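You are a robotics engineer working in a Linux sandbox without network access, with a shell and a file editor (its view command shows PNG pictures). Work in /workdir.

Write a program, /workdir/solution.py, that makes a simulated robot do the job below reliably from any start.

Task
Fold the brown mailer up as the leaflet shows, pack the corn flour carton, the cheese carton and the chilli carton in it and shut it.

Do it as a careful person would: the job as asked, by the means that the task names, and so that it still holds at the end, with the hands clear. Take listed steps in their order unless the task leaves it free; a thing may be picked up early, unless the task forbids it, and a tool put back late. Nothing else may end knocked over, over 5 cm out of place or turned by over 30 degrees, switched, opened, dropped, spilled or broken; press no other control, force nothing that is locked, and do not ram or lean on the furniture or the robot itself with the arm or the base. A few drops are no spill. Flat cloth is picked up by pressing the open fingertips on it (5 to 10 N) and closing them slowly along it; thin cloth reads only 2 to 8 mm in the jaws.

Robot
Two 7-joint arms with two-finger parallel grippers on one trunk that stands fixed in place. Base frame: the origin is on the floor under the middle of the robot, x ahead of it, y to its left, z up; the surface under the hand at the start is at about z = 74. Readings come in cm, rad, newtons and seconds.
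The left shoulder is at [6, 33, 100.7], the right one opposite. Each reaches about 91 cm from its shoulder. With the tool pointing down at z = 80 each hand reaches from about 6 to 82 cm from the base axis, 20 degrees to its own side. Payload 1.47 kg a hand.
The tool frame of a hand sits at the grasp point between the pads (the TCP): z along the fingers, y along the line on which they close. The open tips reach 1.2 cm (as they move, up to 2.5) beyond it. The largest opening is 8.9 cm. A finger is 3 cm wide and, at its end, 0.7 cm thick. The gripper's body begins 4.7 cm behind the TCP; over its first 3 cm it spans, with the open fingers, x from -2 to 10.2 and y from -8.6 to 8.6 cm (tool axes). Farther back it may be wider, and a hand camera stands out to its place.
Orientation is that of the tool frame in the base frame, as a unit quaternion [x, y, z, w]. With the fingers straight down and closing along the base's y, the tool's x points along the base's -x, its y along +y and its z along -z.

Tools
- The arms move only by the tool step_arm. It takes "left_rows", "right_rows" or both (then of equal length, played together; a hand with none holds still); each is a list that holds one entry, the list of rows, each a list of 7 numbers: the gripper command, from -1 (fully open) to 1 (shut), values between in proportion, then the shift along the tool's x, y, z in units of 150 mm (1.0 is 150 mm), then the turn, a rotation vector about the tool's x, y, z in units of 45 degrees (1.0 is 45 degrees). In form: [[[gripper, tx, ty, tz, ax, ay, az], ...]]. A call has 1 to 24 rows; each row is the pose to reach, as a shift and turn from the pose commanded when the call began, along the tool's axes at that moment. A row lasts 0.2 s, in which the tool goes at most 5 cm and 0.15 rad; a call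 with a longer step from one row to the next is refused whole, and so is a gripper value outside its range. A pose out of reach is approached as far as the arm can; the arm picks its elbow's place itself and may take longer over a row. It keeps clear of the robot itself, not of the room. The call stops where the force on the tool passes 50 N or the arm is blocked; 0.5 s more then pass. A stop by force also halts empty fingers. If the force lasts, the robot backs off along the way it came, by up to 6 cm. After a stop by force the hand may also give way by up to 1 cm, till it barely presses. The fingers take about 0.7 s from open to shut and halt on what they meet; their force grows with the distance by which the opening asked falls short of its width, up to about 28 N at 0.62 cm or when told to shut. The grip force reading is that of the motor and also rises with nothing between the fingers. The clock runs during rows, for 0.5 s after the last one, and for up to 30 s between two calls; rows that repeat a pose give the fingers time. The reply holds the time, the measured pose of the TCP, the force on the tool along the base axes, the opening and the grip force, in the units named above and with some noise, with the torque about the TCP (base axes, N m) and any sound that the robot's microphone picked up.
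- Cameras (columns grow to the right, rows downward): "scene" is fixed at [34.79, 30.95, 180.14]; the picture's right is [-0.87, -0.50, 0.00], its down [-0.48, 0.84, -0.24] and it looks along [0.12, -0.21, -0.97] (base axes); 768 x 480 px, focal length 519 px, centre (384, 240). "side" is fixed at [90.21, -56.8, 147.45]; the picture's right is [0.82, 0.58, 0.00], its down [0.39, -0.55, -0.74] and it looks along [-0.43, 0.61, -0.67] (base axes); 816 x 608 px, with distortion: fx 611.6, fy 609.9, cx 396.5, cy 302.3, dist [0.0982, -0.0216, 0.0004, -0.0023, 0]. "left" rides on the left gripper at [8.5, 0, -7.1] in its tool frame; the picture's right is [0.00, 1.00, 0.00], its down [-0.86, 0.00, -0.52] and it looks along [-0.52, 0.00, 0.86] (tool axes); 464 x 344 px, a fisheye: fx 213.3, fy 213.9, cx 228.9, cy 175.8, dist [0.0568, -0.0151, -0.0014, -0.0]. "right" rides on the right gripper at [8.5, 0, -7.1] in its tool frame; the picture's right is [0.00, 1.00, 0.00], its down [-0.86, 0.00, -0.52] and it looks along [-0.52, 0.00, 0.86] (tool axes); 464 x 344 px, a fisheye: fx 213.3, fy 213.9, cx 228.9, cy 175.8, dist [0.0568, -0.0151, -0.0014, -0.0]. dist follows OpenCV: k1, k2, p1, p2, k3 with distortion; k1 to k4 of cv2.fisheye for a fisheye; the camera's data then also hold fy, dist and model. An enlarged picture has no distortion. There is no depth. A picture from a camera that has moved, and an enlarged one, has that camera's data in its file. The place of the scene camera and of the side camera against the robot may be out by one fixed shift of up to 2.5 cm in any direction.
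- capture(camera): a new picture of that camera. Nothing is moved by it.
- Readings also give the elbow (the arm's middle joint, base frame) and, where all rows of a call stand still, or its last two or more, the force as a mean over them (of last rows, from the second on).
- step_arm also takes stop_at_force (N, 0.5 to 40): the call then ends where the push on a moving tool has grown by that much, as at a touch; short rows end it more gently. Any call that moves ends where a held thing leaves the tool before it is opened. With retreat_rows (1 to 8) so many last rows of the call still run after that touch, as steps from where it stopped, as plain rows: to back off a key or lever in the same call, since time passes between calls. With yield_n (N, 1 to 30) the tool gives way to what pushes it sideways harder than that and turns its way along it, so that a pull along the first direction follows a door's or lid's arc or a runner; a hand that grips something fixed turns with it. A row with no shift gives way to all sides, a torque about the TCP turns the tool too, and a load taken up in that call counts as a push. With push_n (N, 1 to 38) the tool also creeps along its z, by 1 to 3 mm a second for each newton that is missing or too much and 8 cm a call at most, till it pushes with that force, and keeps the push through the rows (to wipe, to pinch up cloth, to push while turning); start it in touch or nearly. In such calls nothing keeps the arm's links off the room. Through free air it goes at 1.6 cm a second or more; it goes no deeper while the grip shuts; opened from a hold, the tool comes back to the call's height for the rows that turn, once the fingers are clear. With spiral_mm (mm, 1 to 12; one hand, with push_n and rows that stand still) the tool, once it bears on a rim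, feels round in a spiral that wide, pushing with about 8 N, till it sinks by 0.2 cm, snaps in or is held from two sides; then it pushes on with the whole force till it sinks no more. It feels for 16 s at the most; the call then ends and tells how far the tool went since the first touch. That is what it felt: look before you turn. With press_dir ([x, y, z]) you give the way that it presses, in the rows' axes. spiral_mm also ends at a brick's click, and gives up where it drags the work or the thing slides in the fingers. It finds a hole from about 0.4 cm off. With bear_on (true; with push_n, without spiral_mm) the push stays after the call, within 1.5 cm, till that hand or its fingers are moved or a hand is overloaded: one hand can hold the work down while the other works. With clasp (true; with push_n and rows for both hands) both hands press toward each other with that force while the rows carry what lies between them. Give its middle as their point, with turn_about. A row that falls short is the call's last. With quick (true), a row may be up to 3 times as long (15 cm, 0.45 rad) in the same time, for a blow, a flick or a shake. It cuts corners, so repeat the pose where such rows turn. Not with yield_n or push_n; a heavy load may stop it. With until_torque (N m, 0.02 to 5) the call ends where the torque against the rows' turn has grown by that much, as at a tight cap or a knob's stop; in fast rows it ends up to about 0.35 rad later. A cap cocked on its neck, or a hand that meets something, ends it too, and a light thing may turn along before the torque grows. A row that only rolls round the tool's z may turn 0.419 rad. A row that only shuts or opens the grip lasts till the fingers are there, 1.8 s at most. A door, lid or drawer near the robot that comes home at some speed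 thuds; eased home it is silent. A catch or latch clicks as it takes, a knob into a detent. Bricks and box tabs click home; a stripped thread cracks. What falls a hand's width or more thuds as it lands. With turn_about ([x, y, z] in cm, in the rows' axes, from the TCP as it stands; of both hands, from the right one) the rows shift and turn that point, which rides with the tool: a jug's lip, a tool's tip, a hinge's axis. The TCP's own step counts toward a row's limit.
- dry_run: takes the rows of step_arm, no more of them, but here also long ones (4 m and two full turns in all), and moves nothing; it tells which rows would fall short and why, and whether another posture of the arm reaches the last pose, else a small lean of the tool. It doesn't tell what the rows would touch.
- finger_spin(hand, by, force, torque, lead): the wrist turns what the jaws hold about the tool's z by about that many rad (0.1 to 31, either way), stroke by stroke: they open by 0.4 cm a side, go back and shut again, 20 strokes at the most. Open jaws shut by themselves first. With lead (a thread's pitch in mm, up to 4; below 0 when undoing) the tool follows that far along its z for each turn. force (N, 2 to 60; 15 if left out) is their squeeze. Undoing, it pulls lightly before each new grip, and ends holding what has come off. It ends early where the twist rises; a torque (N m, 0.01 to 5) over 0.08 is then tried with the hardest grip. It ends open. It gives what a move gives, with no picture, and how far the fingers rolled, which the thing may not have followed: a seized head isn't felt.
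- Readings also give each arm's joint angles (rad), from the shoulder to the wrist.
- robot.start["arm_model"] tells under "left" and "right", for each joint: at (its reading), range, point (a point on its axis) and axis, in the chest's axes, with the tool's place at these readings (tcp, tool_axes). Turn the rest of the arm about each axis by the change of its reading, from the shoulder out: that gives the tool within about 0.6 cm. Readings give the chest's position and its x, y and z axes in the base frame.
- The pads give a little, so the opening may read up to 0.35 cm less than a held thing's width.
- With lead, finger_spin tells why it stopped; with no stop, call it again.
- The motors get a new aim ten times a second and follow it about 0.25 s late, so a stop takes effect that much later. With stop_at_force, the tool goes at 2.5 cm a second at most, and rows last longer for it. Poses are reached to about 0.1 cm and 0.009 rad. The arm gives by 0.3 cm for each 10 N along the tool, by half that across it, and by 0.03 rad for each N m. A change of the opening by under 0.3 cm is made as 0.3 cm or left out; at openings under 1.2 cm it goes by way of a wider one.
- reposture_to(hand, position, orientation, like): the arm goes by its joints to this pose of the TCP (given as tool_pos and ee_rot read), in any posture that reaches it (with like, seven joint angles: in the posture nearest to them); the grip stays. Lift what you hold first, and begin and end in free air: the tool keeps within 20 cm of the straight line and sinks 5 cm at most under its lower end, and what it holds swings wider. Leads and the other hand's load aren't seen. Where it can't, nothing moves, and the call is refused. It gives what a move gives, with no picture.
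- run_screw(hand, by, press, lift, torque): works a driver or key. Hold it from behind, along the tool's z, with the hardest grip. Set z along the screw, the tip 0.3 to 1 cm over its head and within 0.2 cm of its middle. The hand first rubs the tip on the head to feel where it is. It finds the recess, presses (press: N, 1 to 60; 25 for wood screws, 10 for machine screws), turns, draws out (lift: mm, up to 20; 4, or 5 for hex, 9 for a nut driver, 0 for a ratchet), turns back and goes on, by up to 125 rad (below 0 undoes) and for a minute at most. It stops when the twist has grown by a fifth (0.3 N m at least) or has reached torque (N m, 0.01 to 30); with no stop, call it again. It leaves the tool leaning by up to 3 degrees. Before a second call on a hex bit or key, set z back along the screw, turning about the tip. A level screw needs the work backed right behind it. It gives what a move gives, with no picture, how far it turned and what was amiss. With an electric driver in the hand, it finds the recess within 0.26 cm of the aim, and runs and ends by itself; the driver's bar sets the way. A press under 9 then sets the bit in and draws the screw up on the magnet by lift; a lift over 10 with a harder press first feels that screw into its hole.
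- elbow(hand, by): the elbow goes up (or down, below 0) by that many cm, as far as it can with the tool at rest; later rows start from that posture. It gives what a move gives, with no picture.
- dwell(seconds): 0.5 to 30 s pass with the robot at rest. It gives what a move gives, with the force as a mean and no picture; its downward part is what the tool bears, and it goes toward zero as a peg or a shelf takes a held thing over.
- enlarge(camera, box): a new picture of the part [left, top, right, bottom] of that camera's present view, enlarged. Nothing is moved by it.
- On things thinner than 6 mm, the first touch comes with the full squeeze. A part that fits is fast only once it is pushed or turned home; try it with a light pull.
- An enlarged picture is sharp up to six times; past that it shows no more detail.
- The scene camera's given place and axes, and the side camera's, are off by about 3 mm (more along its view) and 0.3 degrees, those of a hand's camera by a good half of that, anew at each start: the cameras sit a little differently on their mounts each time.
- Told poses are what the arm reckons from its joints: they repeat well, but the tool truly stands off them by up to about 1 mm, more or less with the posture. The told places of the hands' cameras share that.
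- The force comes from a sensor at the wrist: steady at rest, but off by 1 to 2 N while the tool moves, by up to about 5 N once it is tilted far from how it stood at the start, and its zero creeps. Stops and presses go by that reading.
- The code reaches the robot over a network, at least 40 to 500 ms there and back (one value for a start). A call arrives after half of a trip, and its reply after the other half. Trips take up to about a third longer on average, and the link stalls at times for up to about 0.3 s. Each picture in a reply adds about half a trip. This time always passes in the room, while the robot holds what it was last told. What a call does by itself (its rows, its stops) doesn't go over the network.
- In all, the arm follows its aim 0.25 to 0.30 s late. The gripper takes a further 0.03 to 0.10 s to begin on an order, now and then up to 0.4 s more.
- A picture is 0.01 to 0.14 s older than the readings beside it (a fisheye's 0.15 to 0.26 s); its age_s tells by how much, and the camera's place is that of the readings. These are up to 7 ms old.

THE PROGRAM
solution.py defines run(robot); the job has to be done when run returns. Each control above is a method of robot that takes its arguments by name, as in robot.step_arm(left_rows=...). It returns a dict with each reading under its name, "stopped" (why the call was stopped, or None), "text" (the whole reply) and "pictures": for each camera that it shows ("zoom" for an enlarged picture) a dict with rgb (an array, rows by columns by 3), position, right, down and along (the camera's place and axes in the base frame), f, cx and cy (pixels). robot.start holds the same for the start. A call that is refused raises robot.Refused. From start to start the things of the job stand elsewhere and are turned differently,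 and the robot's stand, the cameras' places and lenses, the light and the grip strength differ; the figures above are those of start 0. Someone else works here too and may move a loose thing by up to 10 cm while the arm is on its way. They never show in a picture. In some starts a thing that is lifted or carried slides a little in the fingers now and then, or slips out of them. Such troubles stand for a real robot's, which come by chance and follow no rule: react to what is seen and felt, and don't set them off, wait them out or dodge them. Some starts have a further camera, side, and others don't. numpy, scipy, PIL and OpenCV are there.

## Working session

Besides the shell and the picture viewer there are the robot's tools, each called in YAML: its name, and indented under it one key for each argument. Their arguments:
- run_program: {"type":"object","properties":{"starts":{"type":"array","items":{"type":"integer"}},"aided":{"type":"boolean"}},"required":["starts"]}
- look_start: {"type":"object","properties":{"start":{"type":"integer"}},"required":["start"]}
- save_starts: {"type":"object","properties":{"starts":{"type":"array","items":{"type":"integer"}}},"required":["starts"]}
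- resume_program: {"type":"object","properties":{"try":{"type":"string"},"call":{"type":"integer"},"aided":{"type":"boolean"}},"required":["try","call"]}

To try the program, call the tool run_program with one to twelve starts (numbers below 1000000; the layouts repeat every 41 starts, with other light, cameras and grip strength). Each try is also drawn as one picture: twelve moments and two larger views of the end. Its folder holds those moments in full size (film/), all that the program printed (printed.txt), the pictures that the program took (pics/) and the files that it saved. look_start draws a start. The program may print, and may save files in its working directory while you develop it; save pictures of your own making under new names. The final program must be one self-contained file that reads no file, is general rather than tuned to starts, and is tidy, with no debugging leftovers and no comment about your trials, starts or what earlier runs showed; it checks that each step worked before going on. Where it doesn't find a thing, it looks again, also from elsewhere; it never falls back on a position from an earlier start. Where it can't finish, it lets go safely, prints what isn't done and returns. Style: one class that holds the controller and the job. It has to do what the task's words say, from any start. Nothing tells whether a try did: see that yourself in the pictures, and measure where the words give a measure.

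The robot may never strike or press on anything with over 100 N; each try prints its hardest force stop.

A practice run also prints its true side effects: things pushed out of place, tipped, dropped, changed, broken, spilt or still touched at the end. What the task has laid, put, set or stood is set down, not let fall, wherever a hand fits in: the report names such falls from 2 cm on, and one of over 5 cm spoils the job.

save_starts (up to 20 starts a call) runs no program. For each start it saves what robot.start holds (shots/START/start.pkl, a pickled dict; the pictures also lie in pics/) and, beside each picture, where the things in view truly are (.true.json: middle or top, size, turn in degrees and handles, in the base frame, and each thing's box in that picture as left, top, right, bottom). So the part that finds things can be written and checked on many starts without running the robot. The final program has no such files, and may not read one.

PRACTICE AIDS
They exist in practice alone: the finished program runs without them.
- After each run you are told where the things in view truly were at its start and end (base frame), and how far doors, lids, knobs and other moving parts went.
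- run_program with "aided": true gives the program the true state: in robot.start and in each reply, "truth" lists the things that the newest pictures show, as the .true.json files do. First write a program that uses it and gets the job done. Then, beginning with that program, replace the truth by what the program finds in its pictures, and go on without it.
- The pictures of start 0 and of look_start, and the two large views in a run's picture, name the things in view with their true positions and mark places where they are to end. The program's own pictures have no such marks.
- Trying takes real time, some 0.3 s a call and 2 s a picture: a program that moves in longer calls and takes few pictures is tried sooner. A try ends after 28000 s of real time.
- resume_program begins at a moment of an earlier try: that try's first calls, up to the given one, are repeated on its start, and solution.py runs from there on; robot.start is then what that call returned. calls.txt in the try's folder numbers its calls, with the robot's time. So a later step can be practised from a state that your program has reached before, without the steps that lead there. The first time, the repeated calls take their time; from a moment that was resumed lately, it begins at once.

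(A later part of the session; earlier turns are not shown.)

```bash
        self.move(hand, self.corner_pose(3, 78, 4.7, 0.8), self.corner_pose(6, 92, 4.7, 0.3), speed=5, hold=1)
        self.move(hand, *map(carried, np.linspace(10, 73, 15)), speed=6, hold=2)
        self.move(hand, carried(73, 6), carried(73, 7.5), speed=4, hold=1)
        self.move(hand, pushed(76, 20, 8.2), pushed(82, 8, 8.6), pushed(88, 3, 9), speed=5, hold=1)
        self.move(hand, None, hold=8, push_n=10)
        self.shift(hand, 12 * Z, speed=8)
        self.stand_by(hand)
        self.expect({'lid': 90}, 15)
        self.expect({'tuck': 90, 'left wing': 90, 'right wing': 90})
        self.locate(*self.HANDS)
        if self.angles['lid'] < 82:
            raise RuntimeError('the lid does not stay shut')

    # ---------------------------------------------------------------- the job

    def steps(self):
        return [
            ('finding the things', self.survey),
            ('putting the cartons aside', self.clear_table),
            ('turning the blank', lambda: self.slide_blank(self.blank_goal())),
            ('raising the lid', lambda: self.raise_lid('right')),
            ('creasing the front wall', lambda: self.start_front_crease('right')),
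            ('folding the front wall', lambda: self.fold_front('right')),
            ('folding the back wall', lambda: self.fold_back('right')),
            ('folding the ears', lambda: self.fold_ears('right')),
            ('rolling the right side wall', lambda: self.first_side('right')),
            ('rolling the left side wall', lambda: self.second_side('left')),
            ('packing the corn flour', lambda: self.pack('corn flour', -6.1)),
            ('packing the cheese', lambda: self.pack('cheese', 6.3)),
            ('packing the chilli', lambda: self.pack('chilli', 0.2)),
            ('folding the tuck and the wings', self.crease_flaps),
            ('shutting the lid', lambda: self.shut('right')),
        ]

    def let_go(self):
        for hand in self.HANDS:
            try:
                self.sync(hand)
                self.set_jaws(hand, min(self.OPEN, self.width(hand) + 2))
                self.play({hand: [self.tip(hand) - 8 * self.axes[hand][:, 2]]}, speed=8)
            except (RuntimeError, self.robot.Refused) as trouble:
                print(f'The {hand} hand could not draw back: {trouble}')

    def work(self):
        steps = self.steps()
        for done, (_, step) in enumerate(steps):
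            try:
                step()
            except (RuntimeError, self.robot.Refused) as trouble:
                self.let_go()
                print(f'Gave up: {trouble}. Not done: ' + ', '.join(name for name, _ in steps[done:]) + '.')
                return
        print('The mailer is folded, packed and shut.')


EOF
cat > src/z_run.py <<'EOF'
def run(robot):
    MailerPacker(robot).work()
EOF
python3 - <<'EOF'
p='src/a_head.py'; s=open(p).read()
s=s.replace("""    CARTONS = {""","""    BLANK_MIDDLE = vec(0, 7.7, 0)  # the centre of the smallest circle round the blank

    OFF_MIDDLE = 0.8  # a carton is gripped toward one end, to keep the hand off the open lid
    CARTONS = {""")
s=s.replace("""        self.table = 74.0
""","""        self.loose = {}
        self.table = 74.0
""")
open(p,'w').write(s)
EOF
cat > dev.py <<'EOF'
import pickle, base64, sys, traceback, time
np.set_printoptions(precision=1, suppress=True, linewidth=200)
_LOG = open('log.txt', 'w', buffering=1)
_print = print
def print(*a): _print(*a, file=_LOG)
def _ab(n): return ''.join(w[0] for w in n.split()).upper()
class Spy:
    def __init__(s, robot, base): s.r = robot; s.n = base; s.T = {}; s.start = robot.start; s.Refused = robot.Refused; s.fresh = {}; s.t = 0
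    def __getattr__(s, k):
        f = getattr(s.r, k)
        def call(**kw):
            r = f(**kw); s.n += 1; s.t = r.get('time_s', s.t)
            if k == 'capture':
                for t in r.get('truth') or []:
                    n = t['name'].replace('brown mailer ', ''); s.T[n] = s.fresh[n] = t
            return r
        return call
class Dev(MailerPacker):
    STATE = ('pose', 'angles', 'loose', 'edge', 'cartons', 'grey', 'jaws', 'table', 'packed')
    def truth(s):
        f = s.robot.fresh; s.robot.fresh = {}; m = s.robot.T.get('brown mailer')
        if not m: return ''
        return f"M{m['centre'][0]},{m['centre'][1]},{m['yaw']:.0f}" + (f" tilt{m['tilt']}" if m['tilt'] else '') + ' ' + ' '.join(f"{_ab(n)}={t['now']:.0f}" for n, t in sorted(f.items()) if 'now' in t and abs(t['now']) > 2.4)
    def snap(s, tag):
        s.robot.fresh = {}
        for c in CAMS:
            if c in s.robot.start['pictures'] or c == 'scene': s.robot.capture(camera=c)
        print(f'  [{tag} #{s.robot.n}]', s.truth())
    def play(s, ways, *a, **o):
        fr = sys._getframe(1)
        while fr.f_code.co_name in ('move', 'shift', 'set_jaws', 'stand_by', 'wrapped'): fr = fr.f_back
        who = f'{fr.f_code.co_name}:{fr.f_lineno}'; step = s.robot.step_arm; notes = []
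        def logged(**kw):
            r = step(**kw)
            notes.extend(l[:90] for l in r['text'].split('\n') if not l.startswith(('left_', 'right_', 'chest', 'time_s', 'left joints', 'right joints', 'stopped', 'stops so far', 'hardest press')))
            if r['stopped'] and 'changed by' not in r['stopped']: notes.append(r['stopped'][8:110])
            return r
        s.robot.step_arm = logged
        goal = {h: p[-1] for h, p in s.interpolate(ways, 20).items()}
        try: return super().play(ways, *a, **o)
        finally:
            del s.robot.step_arm
            for h, (p, R, w) in goal.items():
                Rm = Rotation.from_quat(s.reading[h + '_ee_rot']).as_matrix(); d = np.linalg.norm(p - s.TIP * R[:, 2] - s.reading[h + '_tool_pos']); an = math.degrees(Rotation.from_matrix(R.T @ Rm).magnitude())
                if 'push_n' not in o and 'stop_at_force' not in o and (d > .9 or an > 4): notes.append(f'SHORT {h} {d:.1f}cm {an:.0f}deg j{np.array(s.reading[h + "_joint angles"])}')
            if s.pose is not None:
                line = f"   #{s.robot.n} {who} " + ' '.join(f"{h[0]}:{s.at(h)} F{s.force(h)} w{s.width(h)}" for h in s.HANDS if h in ways or np.linalg.norm(s.force(h)) > 3)
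                _FULL.write(line + ' ' + str(notes or '') + '\n')
                if notes or fr.f_code.co_name in VERBOSE: print(line, notes or '')
            elif notes: print(who, notes)
            if fr.f_code.co_name in FILM: s.snap(who)
    def fit(s, *a, **k):
        r = super().fit(*a, **k); s.last = r; s.views = a[4]; return r
    def locate(s, *hands, **k):
        s.robot.fresh = {}; before = dict(pose=s.pose.copy(), angles=dict(s.angles), loose=dict(s.loose), grey=s.grey)
        try: return super().locate(*hands, **k)
        finally:
            m = s.robot.T.get('brown mailer'); e = ''
            if m: e = f"err {s.pose[0] - m['centre'][0]:.1f},{s.pose[1] - m['centre'][1]:.1f},{wrap(s.pose[2] - m['yaw']):.0f}"
            pickle.dump(dict(before, truth=dict(s.robot.fresh), views=[{k: v[k] for k in v if k not in ('lit', 'hue', 'strength')} for v in s.views], hands=hands), open(f'loc{s.robot.n:04d}.pkl', 'wb'))
            print(f"  loc#{s.robot.n} {e or s.pose} sh{s.last[1]:.2f}", ' '.join(f'{_ab(n)}~{s.angles[n]:.0f}' for n in s.loose), '|', s.truth())
    def find_carton(s, name, *a, **k):
        ok = super().find_carton(name, *a, **k); t = s.robot.T.get(name + ' carton'); q = s.cartons.get(name)
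        bad = t and q is not None and (np.hypot(q[0] - t['centre'][0], q[1] - t['centre'][1]) > .7 or abs(wrap(q[2] - t['yaw'], 180)) > 5)
        if not ok or bad or 'carton' in VERBOSE: print('  carton', name, ok, q, t and (t['centre'], t['yaw']))
        return ok
def run(robot):
    global _FULL
    _FULL = open('full.txt', 'w', buffering=1)
    s = Dev(Spy(robot, CALL)); t0 = time.time()
    if STATE: s.__dict__.update(pickle.loads(base64.b64decode(STATE)))
    for k, (name, step) in list(enumerate(s.steps()))[FIRST:LAST]:
        pickle.dump((s.robot.n, {n: s.__dict__[n] for n in s.STATE if n in s.__dict__}), open(f'state{k}.pkl', 'wb'))
        print(f'{k} {name} #{s.robot.n} t={s.robot.t:.0f} real={time.time() - t0:.0f}')
        try: step()
        except Exception as e:
            print('FAILED', repr(e)[:300], '' if isinstance(e, RuntimeError) else traceback.format_exc()); s.snap('fail'); s.let_go(); return
        if k == 0: print('  edge', s.edge, s.pose, s.cartons)
        if k in SNAP: s.snap('end')
    print(f'DONE #{s.robot.n} t={s.robot.t:.0f} real={time.time() - t0:.0f}')
EOF
cat > b.py <<'EOF'
#!/usr/bin/env python3
"""b.py final | b.py [from=TRY:STEP] [last=N] [v=a,b] [film=a,b] [snap=1,2] [cams=side,scene] [extra=file]"""
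import sys, pickle, base64, glob, ast
src = ''.join(open(f'/workdir/src/{n}.py').read() for n in ('a_head', 'b_motion', 'c_vision', 'd_job'))
if sys.argv[1:] == ['final']: src += open('/workdir/src/z_run.py').read()
else:
    o = dict(a.split('=') for a in sys.argv[1:]); call, first, state = 0, 0, ''
    if 'from' in o:
        t, k = o['from'].split(':'); d = glob.glob(f'/workdir/runs/{t}*')[0]; first = int(k)
        call, st = pickle.load(open(f'{d}/state{k}.pkl', 'rb')); state = base64.b64encode(pickle.dumps(st)).decode(); print('resume', d.split('/')[-1], call)
    L = lambda k, d='': [x for x in o.get(k, d).split(',') if x]
    src += f"CALL={call}; FIRST={first}; LAST={o.get('last')}; STATE={state!r}; VERBOSE={L('v')}; FILM={L('film')}; SNAP={[int(x) for x in L('snap')]}; CAMS={L('cams','side')}\n" + open('/workdir/dev.py').read()
    if 'extra' in o: src += open(o['extra']).read()
ast.parse(src); open('/workdir/solution.py', 'w').write(src)
EOF
chmod +x b.py; ./b.py snap=3,5,7,8,9,12,13; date
```

```text
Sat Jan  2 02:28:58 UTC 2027
```

run_program:
  starts: [6]
  aided: true

```text
start 6: the program ran to its end; ended at 339 s after 152 calls; force stops 0; side effects: none; picture: runs/045_start6/film.png
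truly, at the start (base frame, cm): brown mailer middle [51.4, 10.6, 74.1], turned -93.0 degrees; corn flour carton middle [52.4, 47.3, 75.0], turned 92.0 degrees; brown mailer inside top [51.8, 10.6, 74.3], turned -93.0 degrees; cheese carton middle [47.2, -25.0, 74.9], turned 36.0 degrees; chilli carton middle [69.6, -19.0, 74.9], turned -163.0 degrees; brown mailer right inner wall middle [50.3, -10.6, 74.1], turned to 0.0 degrees (shut 90.0, open 0.0); brown mailer right wall top middle [50.5, -7.1, 74.1], turned to 0.0 degrees (shut 90.0, open 0.0); brown mailer left front ear middle [42.6, 24.4, 74.1], turned to -0.0 degrees (shut 90.0, open 0.0); brown mailer right outer wall middle [50.7, -3.5, 74.1], turned to 0.0 degrees (shut 90.0, open 0.0); brown mailer right back ear middle [60.2, -3.3, 74.1], turned to 0.0 degrees (shut 90.0, open 0.0); brown mailer left outer wall middle [52.2, 24.7, 74.1], turned to 0.0 degrees (shut 90.0, open 0.0); brown mailer left wall top middle [52.4, 28.2, 74.1], turned to 0.0 degrees (shut 90.0, open 0.0); brown mailer left inner wall middle [52.6, 31.8, 74.1], turned to 0.0 degrees (shut 90.0, open 0.0); brown mailer front wall middle [41.8, 11.1, 74.1], turned to 0.0 degrees (shut 90.0, open 0.0); brown mailer right front ear middle [41.2, -2.3, 74.1], turned to -0.0 degrees (shut 90.0, open 0.0); brown mailer right lid wing middle [70.0, -2.6, 74.1], turned to 0.0 degrees (shut 90.0, open 0.0)
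truly, at the end (base frame, cm): brown mailer middle [51.2, -15.3, 80.1], turned -82.0 degrees; corn flour carton middle [52.4, 47.3, 75.0], turned 92.0 degrees; brown mailer inside top [51.5, -15.3, 79.8], turned -82.0 degrees; cheese carton middle [46.7, -34.0, 74.9], turned 159.0 degrees; chilli carton middle [68.6, -34.0, 74.9], turned -20.0 degrees; brown mailer left inner wall middle [48.0, 5.7, 80.2], turned to 1.0 degrees (shut 90.0, open 0.0); brown mailer left wall top middle [48.4, 2.2, 80.1], turned to 1.0 degrees (shut 90.0, open 0.0); brown mailer left outer wall middle [49.0, -1.4, 80.2], turned to -1.4 degrees (shut 90.0, open 0.0); brown mailer left front ear middle [51.4, -4.1, 86.0], turned to 77.6 degrees (shut 90.0, open 0.0); brown mailer front wall middle [51.3, -15.3, 88.2], turned to 71.1 degrees (shut 90.0, open 0.0); brown mailer left back ear middle [54.7, -2.0, 76.1], turned to 40.9 degrees (shut 90.0, open 0.0); brown mailer right front ear middle [54.7, -25.6, 85.9], turned to 86.0 degrees (shut 90.0, open 0.0); brown mailer left lid wing middle [64.4, -1.1, 74.3], turned to 1.9 degrees (shut 90.0, open 0.0); brown mailer right outer wall middle [55.4, -27.7, 81.0], turned to 50.3 degrees (shut 90.0, open 0.0); brown mailer right inner wall middle [59.4, -26.3, 82.7], turned to 68.8 degrees (shut 90.0, open 0.0); brown mailer right wall top middle [58.3, -29.4, 82.0], turned to 36.8 degrees (shut 90.0, open 0.0)
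truly, parts that move: brown mailer right inner wall turns from 90 (shut) to 0 (open) degrees: 0 at the start, -0.1 to 120.6 on the way, 68.8 at the end; brown mailer right wall top turns from 90 (shut) to 0 (open) degrees: 0 at the start, -0.1 to 74.5 on the way, 36.8 at the end; brown mailer left front ear turns from 90 (shut) to 0 (open) degrees: -0 at the start, -2.3 to 160.8 on the way, 77.6 at the end; brown mailer right outer wall turns from 90 (shut) to 0 (open) degrees: 0 at the start, -0.1 to 90.8 on the way, 50.3 at the end; brown mailer right back ear turns from 90 (shut) to 0 (open) degrees: 0 at the start, -4.6 to 155.4 on the way, 79.4 at the end; brown mailer left outer wall turns from 90 (shut) to 0 (open) degrees: 0 at the start, -12.9 to 11 on the way, -1.4 at the end; brown mailer left wall top turns from 90 (shut) to 0 (open) degrees: 0 at the start, -0.7 to 1.5 on the way, 1 at the end; brown mailer left inner wall turns from 90 (shut) to 0 (open) degrees: 0 at the start, -0.8 to 1 on the way, 1 at the end
```

```bash
cd /workdir && cut -c1-220 $(ls -d runs/*|tail -1)/log.txt
```

```text
0 finding the things #0 t=0 real=0
  carton chilli True [ 69.3 -19.2  11.3] ([69.6, -19.0, 74.9], -163.0)
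  edge 34.75 [ 51.3  10.6 -93.1] {'corn flour': array([52.4, 47.3, 91.1]), 'cheese': array([ 47.2, -25. , 214.9]), 'chilli': array([ 69.3, -19.2,  11.3])}
1 putting the cartons aside #3 t=2 real=4
2 turning the blank #25 t=48 real=44
  loc#27 err -0.2,-0.1,-0 sh0.89  | M51.4,10.6,-93 
  loc#33 err -0.2,0.1,0 sh0.92  | M48.2,3.0,-89 
  loc#39 err -0.2,0.1,-0 sh0.93  | M48.0,2.3,-89 
3 raising the lid #39 t=68 real=72
  loc#43 err -0.1,0.3,-0 sh0.87  | M48.1,2.2,-89 
  [end #63] M48.0,2.1,-91 BW=87 L=3
4 creasing the front wall #63 t=116 real=135
   #64 let_up:588 l:[ 1.9 -0.9 10.8] F[ 0.  -0.2 -0.5] w8.89 ['SHORT left 1.3cm 0deg j[ 0.7  0.2 -0.1  2.1 -0.1  0.8 -2.5]']
  loc#66 err -0.3,0.0,0 sh0.98 B~85 L~4 | M47.4,2.1,-91 BW=83 L=7
   #71 start_front_crease:669 l:[ 17.  -12.2  16.1] F[-0.1 -0.2  0. ] w8.89 ['SHORT left 0.9cm 0deg j[ 0.6 -0.5 -0.1  2.6 -0.1  1.  -2.7]']
  loc#74 err -0.2,-0.1,-1 sh0.99 B~83 L~5 F~25 | M47.3,2.1,-90 BW=82 L=8
  loc#80 err 0.1,0.1,-0 sh0.83 L~4 F~25 B~32 | M47.4,2.0,-91 BW=34 FW=28
5 folding the front wall #80 t=151 real=187
  [end #86] M48.1,1.8,-88 BW=34 FW=70
6 folding the back wall #86 t=165 real=208
   #87 let_up:588 l:[ 4.8 -1.  11.9] F[-0.1 -0.4 -0.6] w0.0 ['SHORT left 1.5cm 1deg j[ 0.6  0.1 -0.   2.2 -0.1  0.8 -2.5]']
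  loc#91 err -0.0,0.2,0 sh0.94 L~1 B~34 F~68 | M48.0,1.9,-88 BW=34 FW=70
  loc#99 err 0.1,0.2,-0 sh0.96 L~0 F~68 B~70 | M47.9,1.9,-88 BW=69 FW=70
7 folding the ears #99 t=203 real=254
   #106 let_up:588 l:[20.5 -0.5 12. ] F[ 0.6  0.  -0.4] w8.89 r:[20.6  0.1  0. ] F[ 2.2 -6.  22. ] w8.91 ['SHORT left 1.1cm 0deg j[ 0.3  0.  -0.4  2.4  0.8  1.  -2.2]']
  loc#108 err -0.2,0.0,-0 sh0.94 L~0 F~70 B~55 | M47.9,1.9,-88 BW=54 FW=70 RBE=79
  loc#119 err -0.3,-0.0,-0 sh0.95 L~0 F~55 B~71 | M47.7,1.8,-87 BW=70 FW=56 LFE=83 RBE=79
  [end #120] M47.7,1.8,-87 BW=70 FW=56 LFE=83 RBE=79
8 rolling the right side wall #120 t=261 real=329
  loc#125 err 0.0,0.2,0 sh0.91 L~-0 B~68 | M47.5,1.9,-88 BW=67 FW=90 LBE=80 LFE=83 RBE=79
   #140 clamp_ears:821 l:[10.6  0.2  5.2] F[-0.2 -1.4  6.6] w2.2 ['in row 20 (left hand): the held thing left the tool; the commanded pose is now the measured one']
   #146 lock_side:831 l:[10.6  0.2  5.2] F[-1.1 -0.2  4.5] w2.16 r:[10.4 -0.2  8.7] F[-1.1  0.3 -5. ] w1.41 ['SHORT right 1.0cm 1deg j[-0.7  0.8  1.4  2.1 -0.9  1.1 -2. ]']
FAILED RuntimeError('the right side wall did not lock') 
  [fail #148] M45.4,-13.9,-88 tilt2 BW=87 FW=90 RBE=90 RFE=90 RIW=121 ROW=90 RWT=58
```

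```bash
cd /workdir && wc -l src/*.py dev.py b.py
```

```text
   87 src/a_head.py
  106 src/b_motion.py
  174 src/c_vision.py
  625 src/d_job.py
    2 src/z_run.py
   80 dev.py
   14 b.py
 1088 total
```

```bash
cd /workdir && cat src/a_head.py src/b_motion.py
```

```text
"""Folds a roll-end mailer from its flat blank, packs three cartons in it and shuts it.

Lengths are in cm and angles in degrees. The mailer's frame has its origin under the middle of the
base panel, X to the right and Y toward the lid. Each hand works in that frame as seen from its own
side (mirrored for the left hand), so one routine serves both sides. A hand's place is that of its
shut fingertips.
"""
import math
import re

import cv2
import numpy as np
from scipy.spatial.transform import Rotation

X, Y, Z = np.eye(3)


def vec(*parts):
    return np.array(parts, float)


def rot(axis, degrees):
    return Rotation.from_rotvec(np.asarray(axis, float) * math.radians(degrees)).as_matrix()


def ramp(at, places, values):
    return float(np.interp(at, places, values))


def wrap(degrees, period=360):
    return (degrees + period / 2) % period - period / 2


class MailerPacker:
    HANDS = ('left', 'right')
    SIDE = {'left': -1, 'right': 1}
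    OTHER = {'left': 'right', 'right': 'left'}

    # The gripper, and its two upright attitudes in the mailer's frame.
    TIP = 2.5
    OPEN = 8.9
    ACROSS = np.column_stack([-Y, -X, -Z])  # camera toward the robot, jaws close along X
    ALONG = np.column_stack([-X, Y, -Z])  # camera inward, jaws close along Y
    ELBOW_UP = [1.4, -0.54, -0.85, 2.19, -0.41, 1.35, -2.42]

    # The blank: each panel's parent, a point and the axis of its crease, and its outline.
    # Outlines of the middle panels are right halves; the side panels come once for each side.
    HALF_CARD = 0.15
    MIDDLE_PANELS = {
        'base': (None, (0, 0), X, [(10.82, -6.4), (10.82, 6.4)]),
        'front': ('base', (0, -6.4), -X, [(10.55, -12.85), (10.55, -6.4)]),
        'back': ('base', (0, 6.4), X, [(10.55, 6.4), (10.55, 12.92)]),
        'lid': ('back', (0, 12.92), X, [(9.68, 12.92), (9.68, 25.35)]),
        'tuck': ('lid', (0, 25.35), X, [(9.1, 25.35), (9.1, 28.85), (8.8, 30), (8, 30.85), (6.8, 31.15)]),
    }
    SIDE_PANELS = {
        'front ear': ('front', 10.5, [(10.5, -6.65), (16.45, -6.65), (16.45, -11), (14.1, -12.4), (10.5, -12.65)]),
        'back ear': ('back', 10.5, [(10.5, 6.65), (16.45, 6.65), (16.45, 11), (14.1, 12.4), (10.5, 12.65)]),
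        'outer': ('base', 10.82, [(10.82, -6.52), (17.33, -6.52), (17.33, 6.52), (10.82, 6.52)]),
        'top': ('outer', 17.33, [(17.33, -6.1), (18.01, -6.1), (18.01, 6.1), (17.33, 6.1)]),
        'inner': ('top', 18.01, [(18.01, -6.1), (24.35, -5.8), (24.35, 5.8), (18.01, 6.1)]),
        'wing': ('lid', 9.68, [(9.68, 13.15), (11.5, 13.7), (13.35, 15.5), (15.15, 18.3), (15.15, 22.7), (9.68, 24.65)]),
    }

    BLANK_MIDDLE = vec(0, 7.7, 0)  # the centre of the smallest circle round the blank

    OFF_MIDDLE = 0.8  # a carton is gripped toward one end, to keep the hand off the open lid
    CARTONS = {'corn flour': (10, 5, 2), 'cheese': (8.5, 4.5, 1.8), 'chilli': (7, 4, 1.8)}
    # Hue and its tolerance in the log-chroma plane, and the strength that counts as none and as full.
    COLOURS = {'card': (54, 15, 0.03, 0.26), 'corn flour': (82, 16, 0.2, 0.5),
               'cheese': (226, 28, 0.05, 0.25), 'chilli': (0, 15, 0.08, 0.35)}

    def __init__(self, robot):
        self.robot = robot
        self.reading = robot.start
        self.tcp, self.axes, self.jaws, self.grey = {}, {}, {}, {}
        for hand in self.HANDS:
            self.sync(hand)
            self.jaws[hand] = self.reading[hand + '_width']
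        self.panels = self.cut_blank()
        self.angles = dict.fromkeys(self.panels, 0.0)
        self.loose = {}
        self.table = 74.0
        self.edge = None
        self.pose = None
        self.cartons = {}

    # ---------------------------------------------------------------- moving

    def sync(self, hand):
        self.tcp[hand] = np.array(self.reading[hand + '_tool_pos'], float)
        self.axes[hand] = Rotation.from_quat(self.reading[hand + '_ee_rot']).as_matrix()

    def tip(self, hand):
        return self.tcp[hand] + self.TIP * self.axes[hand][:, 2]

    def width(self, hand):
        return self.reading[hand + '_width']

    @staticmethod
    def complete(way):
        """A waypoint is a place, or (place, attitude, opening) with None for what stays as it is."""
        return (*way, None, None)[:3] if isinstance(way, tuple) else (way, None, None)

    def interpolate(self, ways, speed):
        """Each hand's poses, a row apart, through waypoints that the hands pass together."""
        poses = {hand: [(self.tip(hand), self.axes[hand], self.jaws[hand])] for hand in ways}
        for stage in zip(*ways.values()):
            legs, count = {}, 1
            for hand, way in zip(ways, stage):
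                now = poses[hand][-1]
                goal = [old if new is None else new for old, new in zip(now, self.complete(way))]
                turn = Rotation.from_matrix(now[1].T @ goal[1]).as_rotvec()
                legs[hand] = now, goal[0] - now[0], turn, goal[2] - now[2]
                count = max(count, np.linalg.norm(legs[hand][1]) / (0.2 * speed), np.linalg.norm(turn) / 0.13)
            for share in np.linspace(0, 1, math.ceil(count - 1e-6) + 1)[1:]:
                for hand, ((place, axes, opening), shift, turn, widen) in legs.items():
                    poses[hand].append((place + share * shift, axes @ Rotation.from_rotvec(share * turn).as_matrix(),
                                        opening + share * widen))
        return {hand: path[1:] for hand, path in poses.items()}

    def row(self, hand, place, axes, opening):
        shift = self.axes[hand].T @ (place - self.TIP * axes[:, 2] - self.tcp[hand]) / 15
        turn = Rotation.from_matrix(self.axes[hand].T @ axes).as_rotvec() / (math.pi / 4)
        return [float(v) for v in (np.clip(1 - 2 * opening / self.OPEN, -1, 1), *shift, *turn)]

    def play(self, ways, speed=20, hold=0, **options):
        """Moves the hands through waypoints in the base frame. Returns whether a touch ended the move."""
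        paths = {hand: path + path[-1:] * hold for hand, path in self.interpolate(ways, speed).items()}
        while any(paths.values()):
            rows = {hand + '_rows': [[self.row(hand, *pose) for pose in path[:24]]] for hand, path in paths.items()}
            self.reading = self.robot.step_arm(**rows, **options)
            stop = self.reading['stopped']
            done = re.search(r'row (\d+)', stop or '')
            done = max(1, int(done.group(1))) if done else 24
            for hand, path in paths.items():
                place, self.axes[hand], self.jaws[hand] = path[:done][-1]
                self.tcp[hand] = place - self.TIP * self.axes[hand][:, 2]
                give = 0.3 + 0.05 * np.linalg.norm(self.reading[hand + '_force'])
                if stop or 'push_n' in options or np.linalg.norm(self.tcp[hand] - self.reading[hand + '_tool_pos']) > give:
                    self.sync(hand)
            if stop and 'held thing' not in stop:
                if 'stop_at_force' in options:
                    return True
                raise RuntimeError(stop)
            rest = {hand: path[done:] or path[-1:] * bool(stop) for hand, path in paths.items()}
            paths = self.interpolate(rest, 21)
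        return False

    def frame(self, hand):
        return rot(Z, self.pose[2]) * (self.SIDE[hand], 1, 1)

    def move(self, hand, *ways, **options):
        """As play, for one hand in its own view of the mailer's frame."""
        frame, origin = self.frame(hand), vec(*self.pose[:2], self.table)
        return self.play({hand: [(None if place is None else origin + frame @ place,
                                  None if axes is None else frame @ axes * (1, self.SIDE[hand], 1), opening)
                                 for place, axes, opening in map(self.complete, ways)]}, **options)

    def at(self, hand):
        return self.frame(hand).T @ (self.tip(hand) - (*self.pose[:2], self.table))

    def force(self, hand):
        return self.frame(hand).T @ self.reading[hand + '_force']

    def shift(self, hand, *steps, **options):
        """Moves on from where the hand truly is, by one step after another."""
        self.sync(hand)
        return self.move(hand, *(self.at(hand) + np.cumsum(steps, 0)), **options)

    def set_jaws(self, hand, *openings, hold=3):
        self.play({hand: [(None, None, opening) for opening in openings]}, hold=hold)

    def stand_by(self, hand):
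        self.move(hand, (vec(26, -3, 22), self.ACROSS, 0), hold=1)

    def shortening(self, opening):
        """How far the fingertips draw back from their shut place at this opening."""
        return 5.46 - 5.48 * math.sqrt(1 - ((opening / 2 - 4.45) / 5.48 + 0.64) ** 2)

    def far_pad(self, opening, depth, aside=0.0):
        """A point on the pad of the finger at +y, this far back from its end, in the tool's axes."""
        return vec(aside, opening / 2, -self.shortening(opening) - depth)

    def bear_on(self, hand, x, y, axes, opening, force=22):
        """Sets the fingertips on the card and leaves them pressing it down."""
        half = opening / 2 + 0.65
        lowest = min((axes @ vec(a, b, -self.shortening(opening)))[2] for a in (-1.5, 1.5) for b in (-half, half))
        self.move(hand, (vec(x, y, 13), axes, opening), vec(x, y, 0.8 - lowest))
        self.move(hand, None, hold=10, push_n=force, bear_on=True, press_dir=[float(v) for v in -self.axes[hand][2]])
        if self.force(hand)[2] < force / 2 or self.at(hand)[2] + lowest > 1:
            raise RuntimeError('the mailer could not be held down')
```

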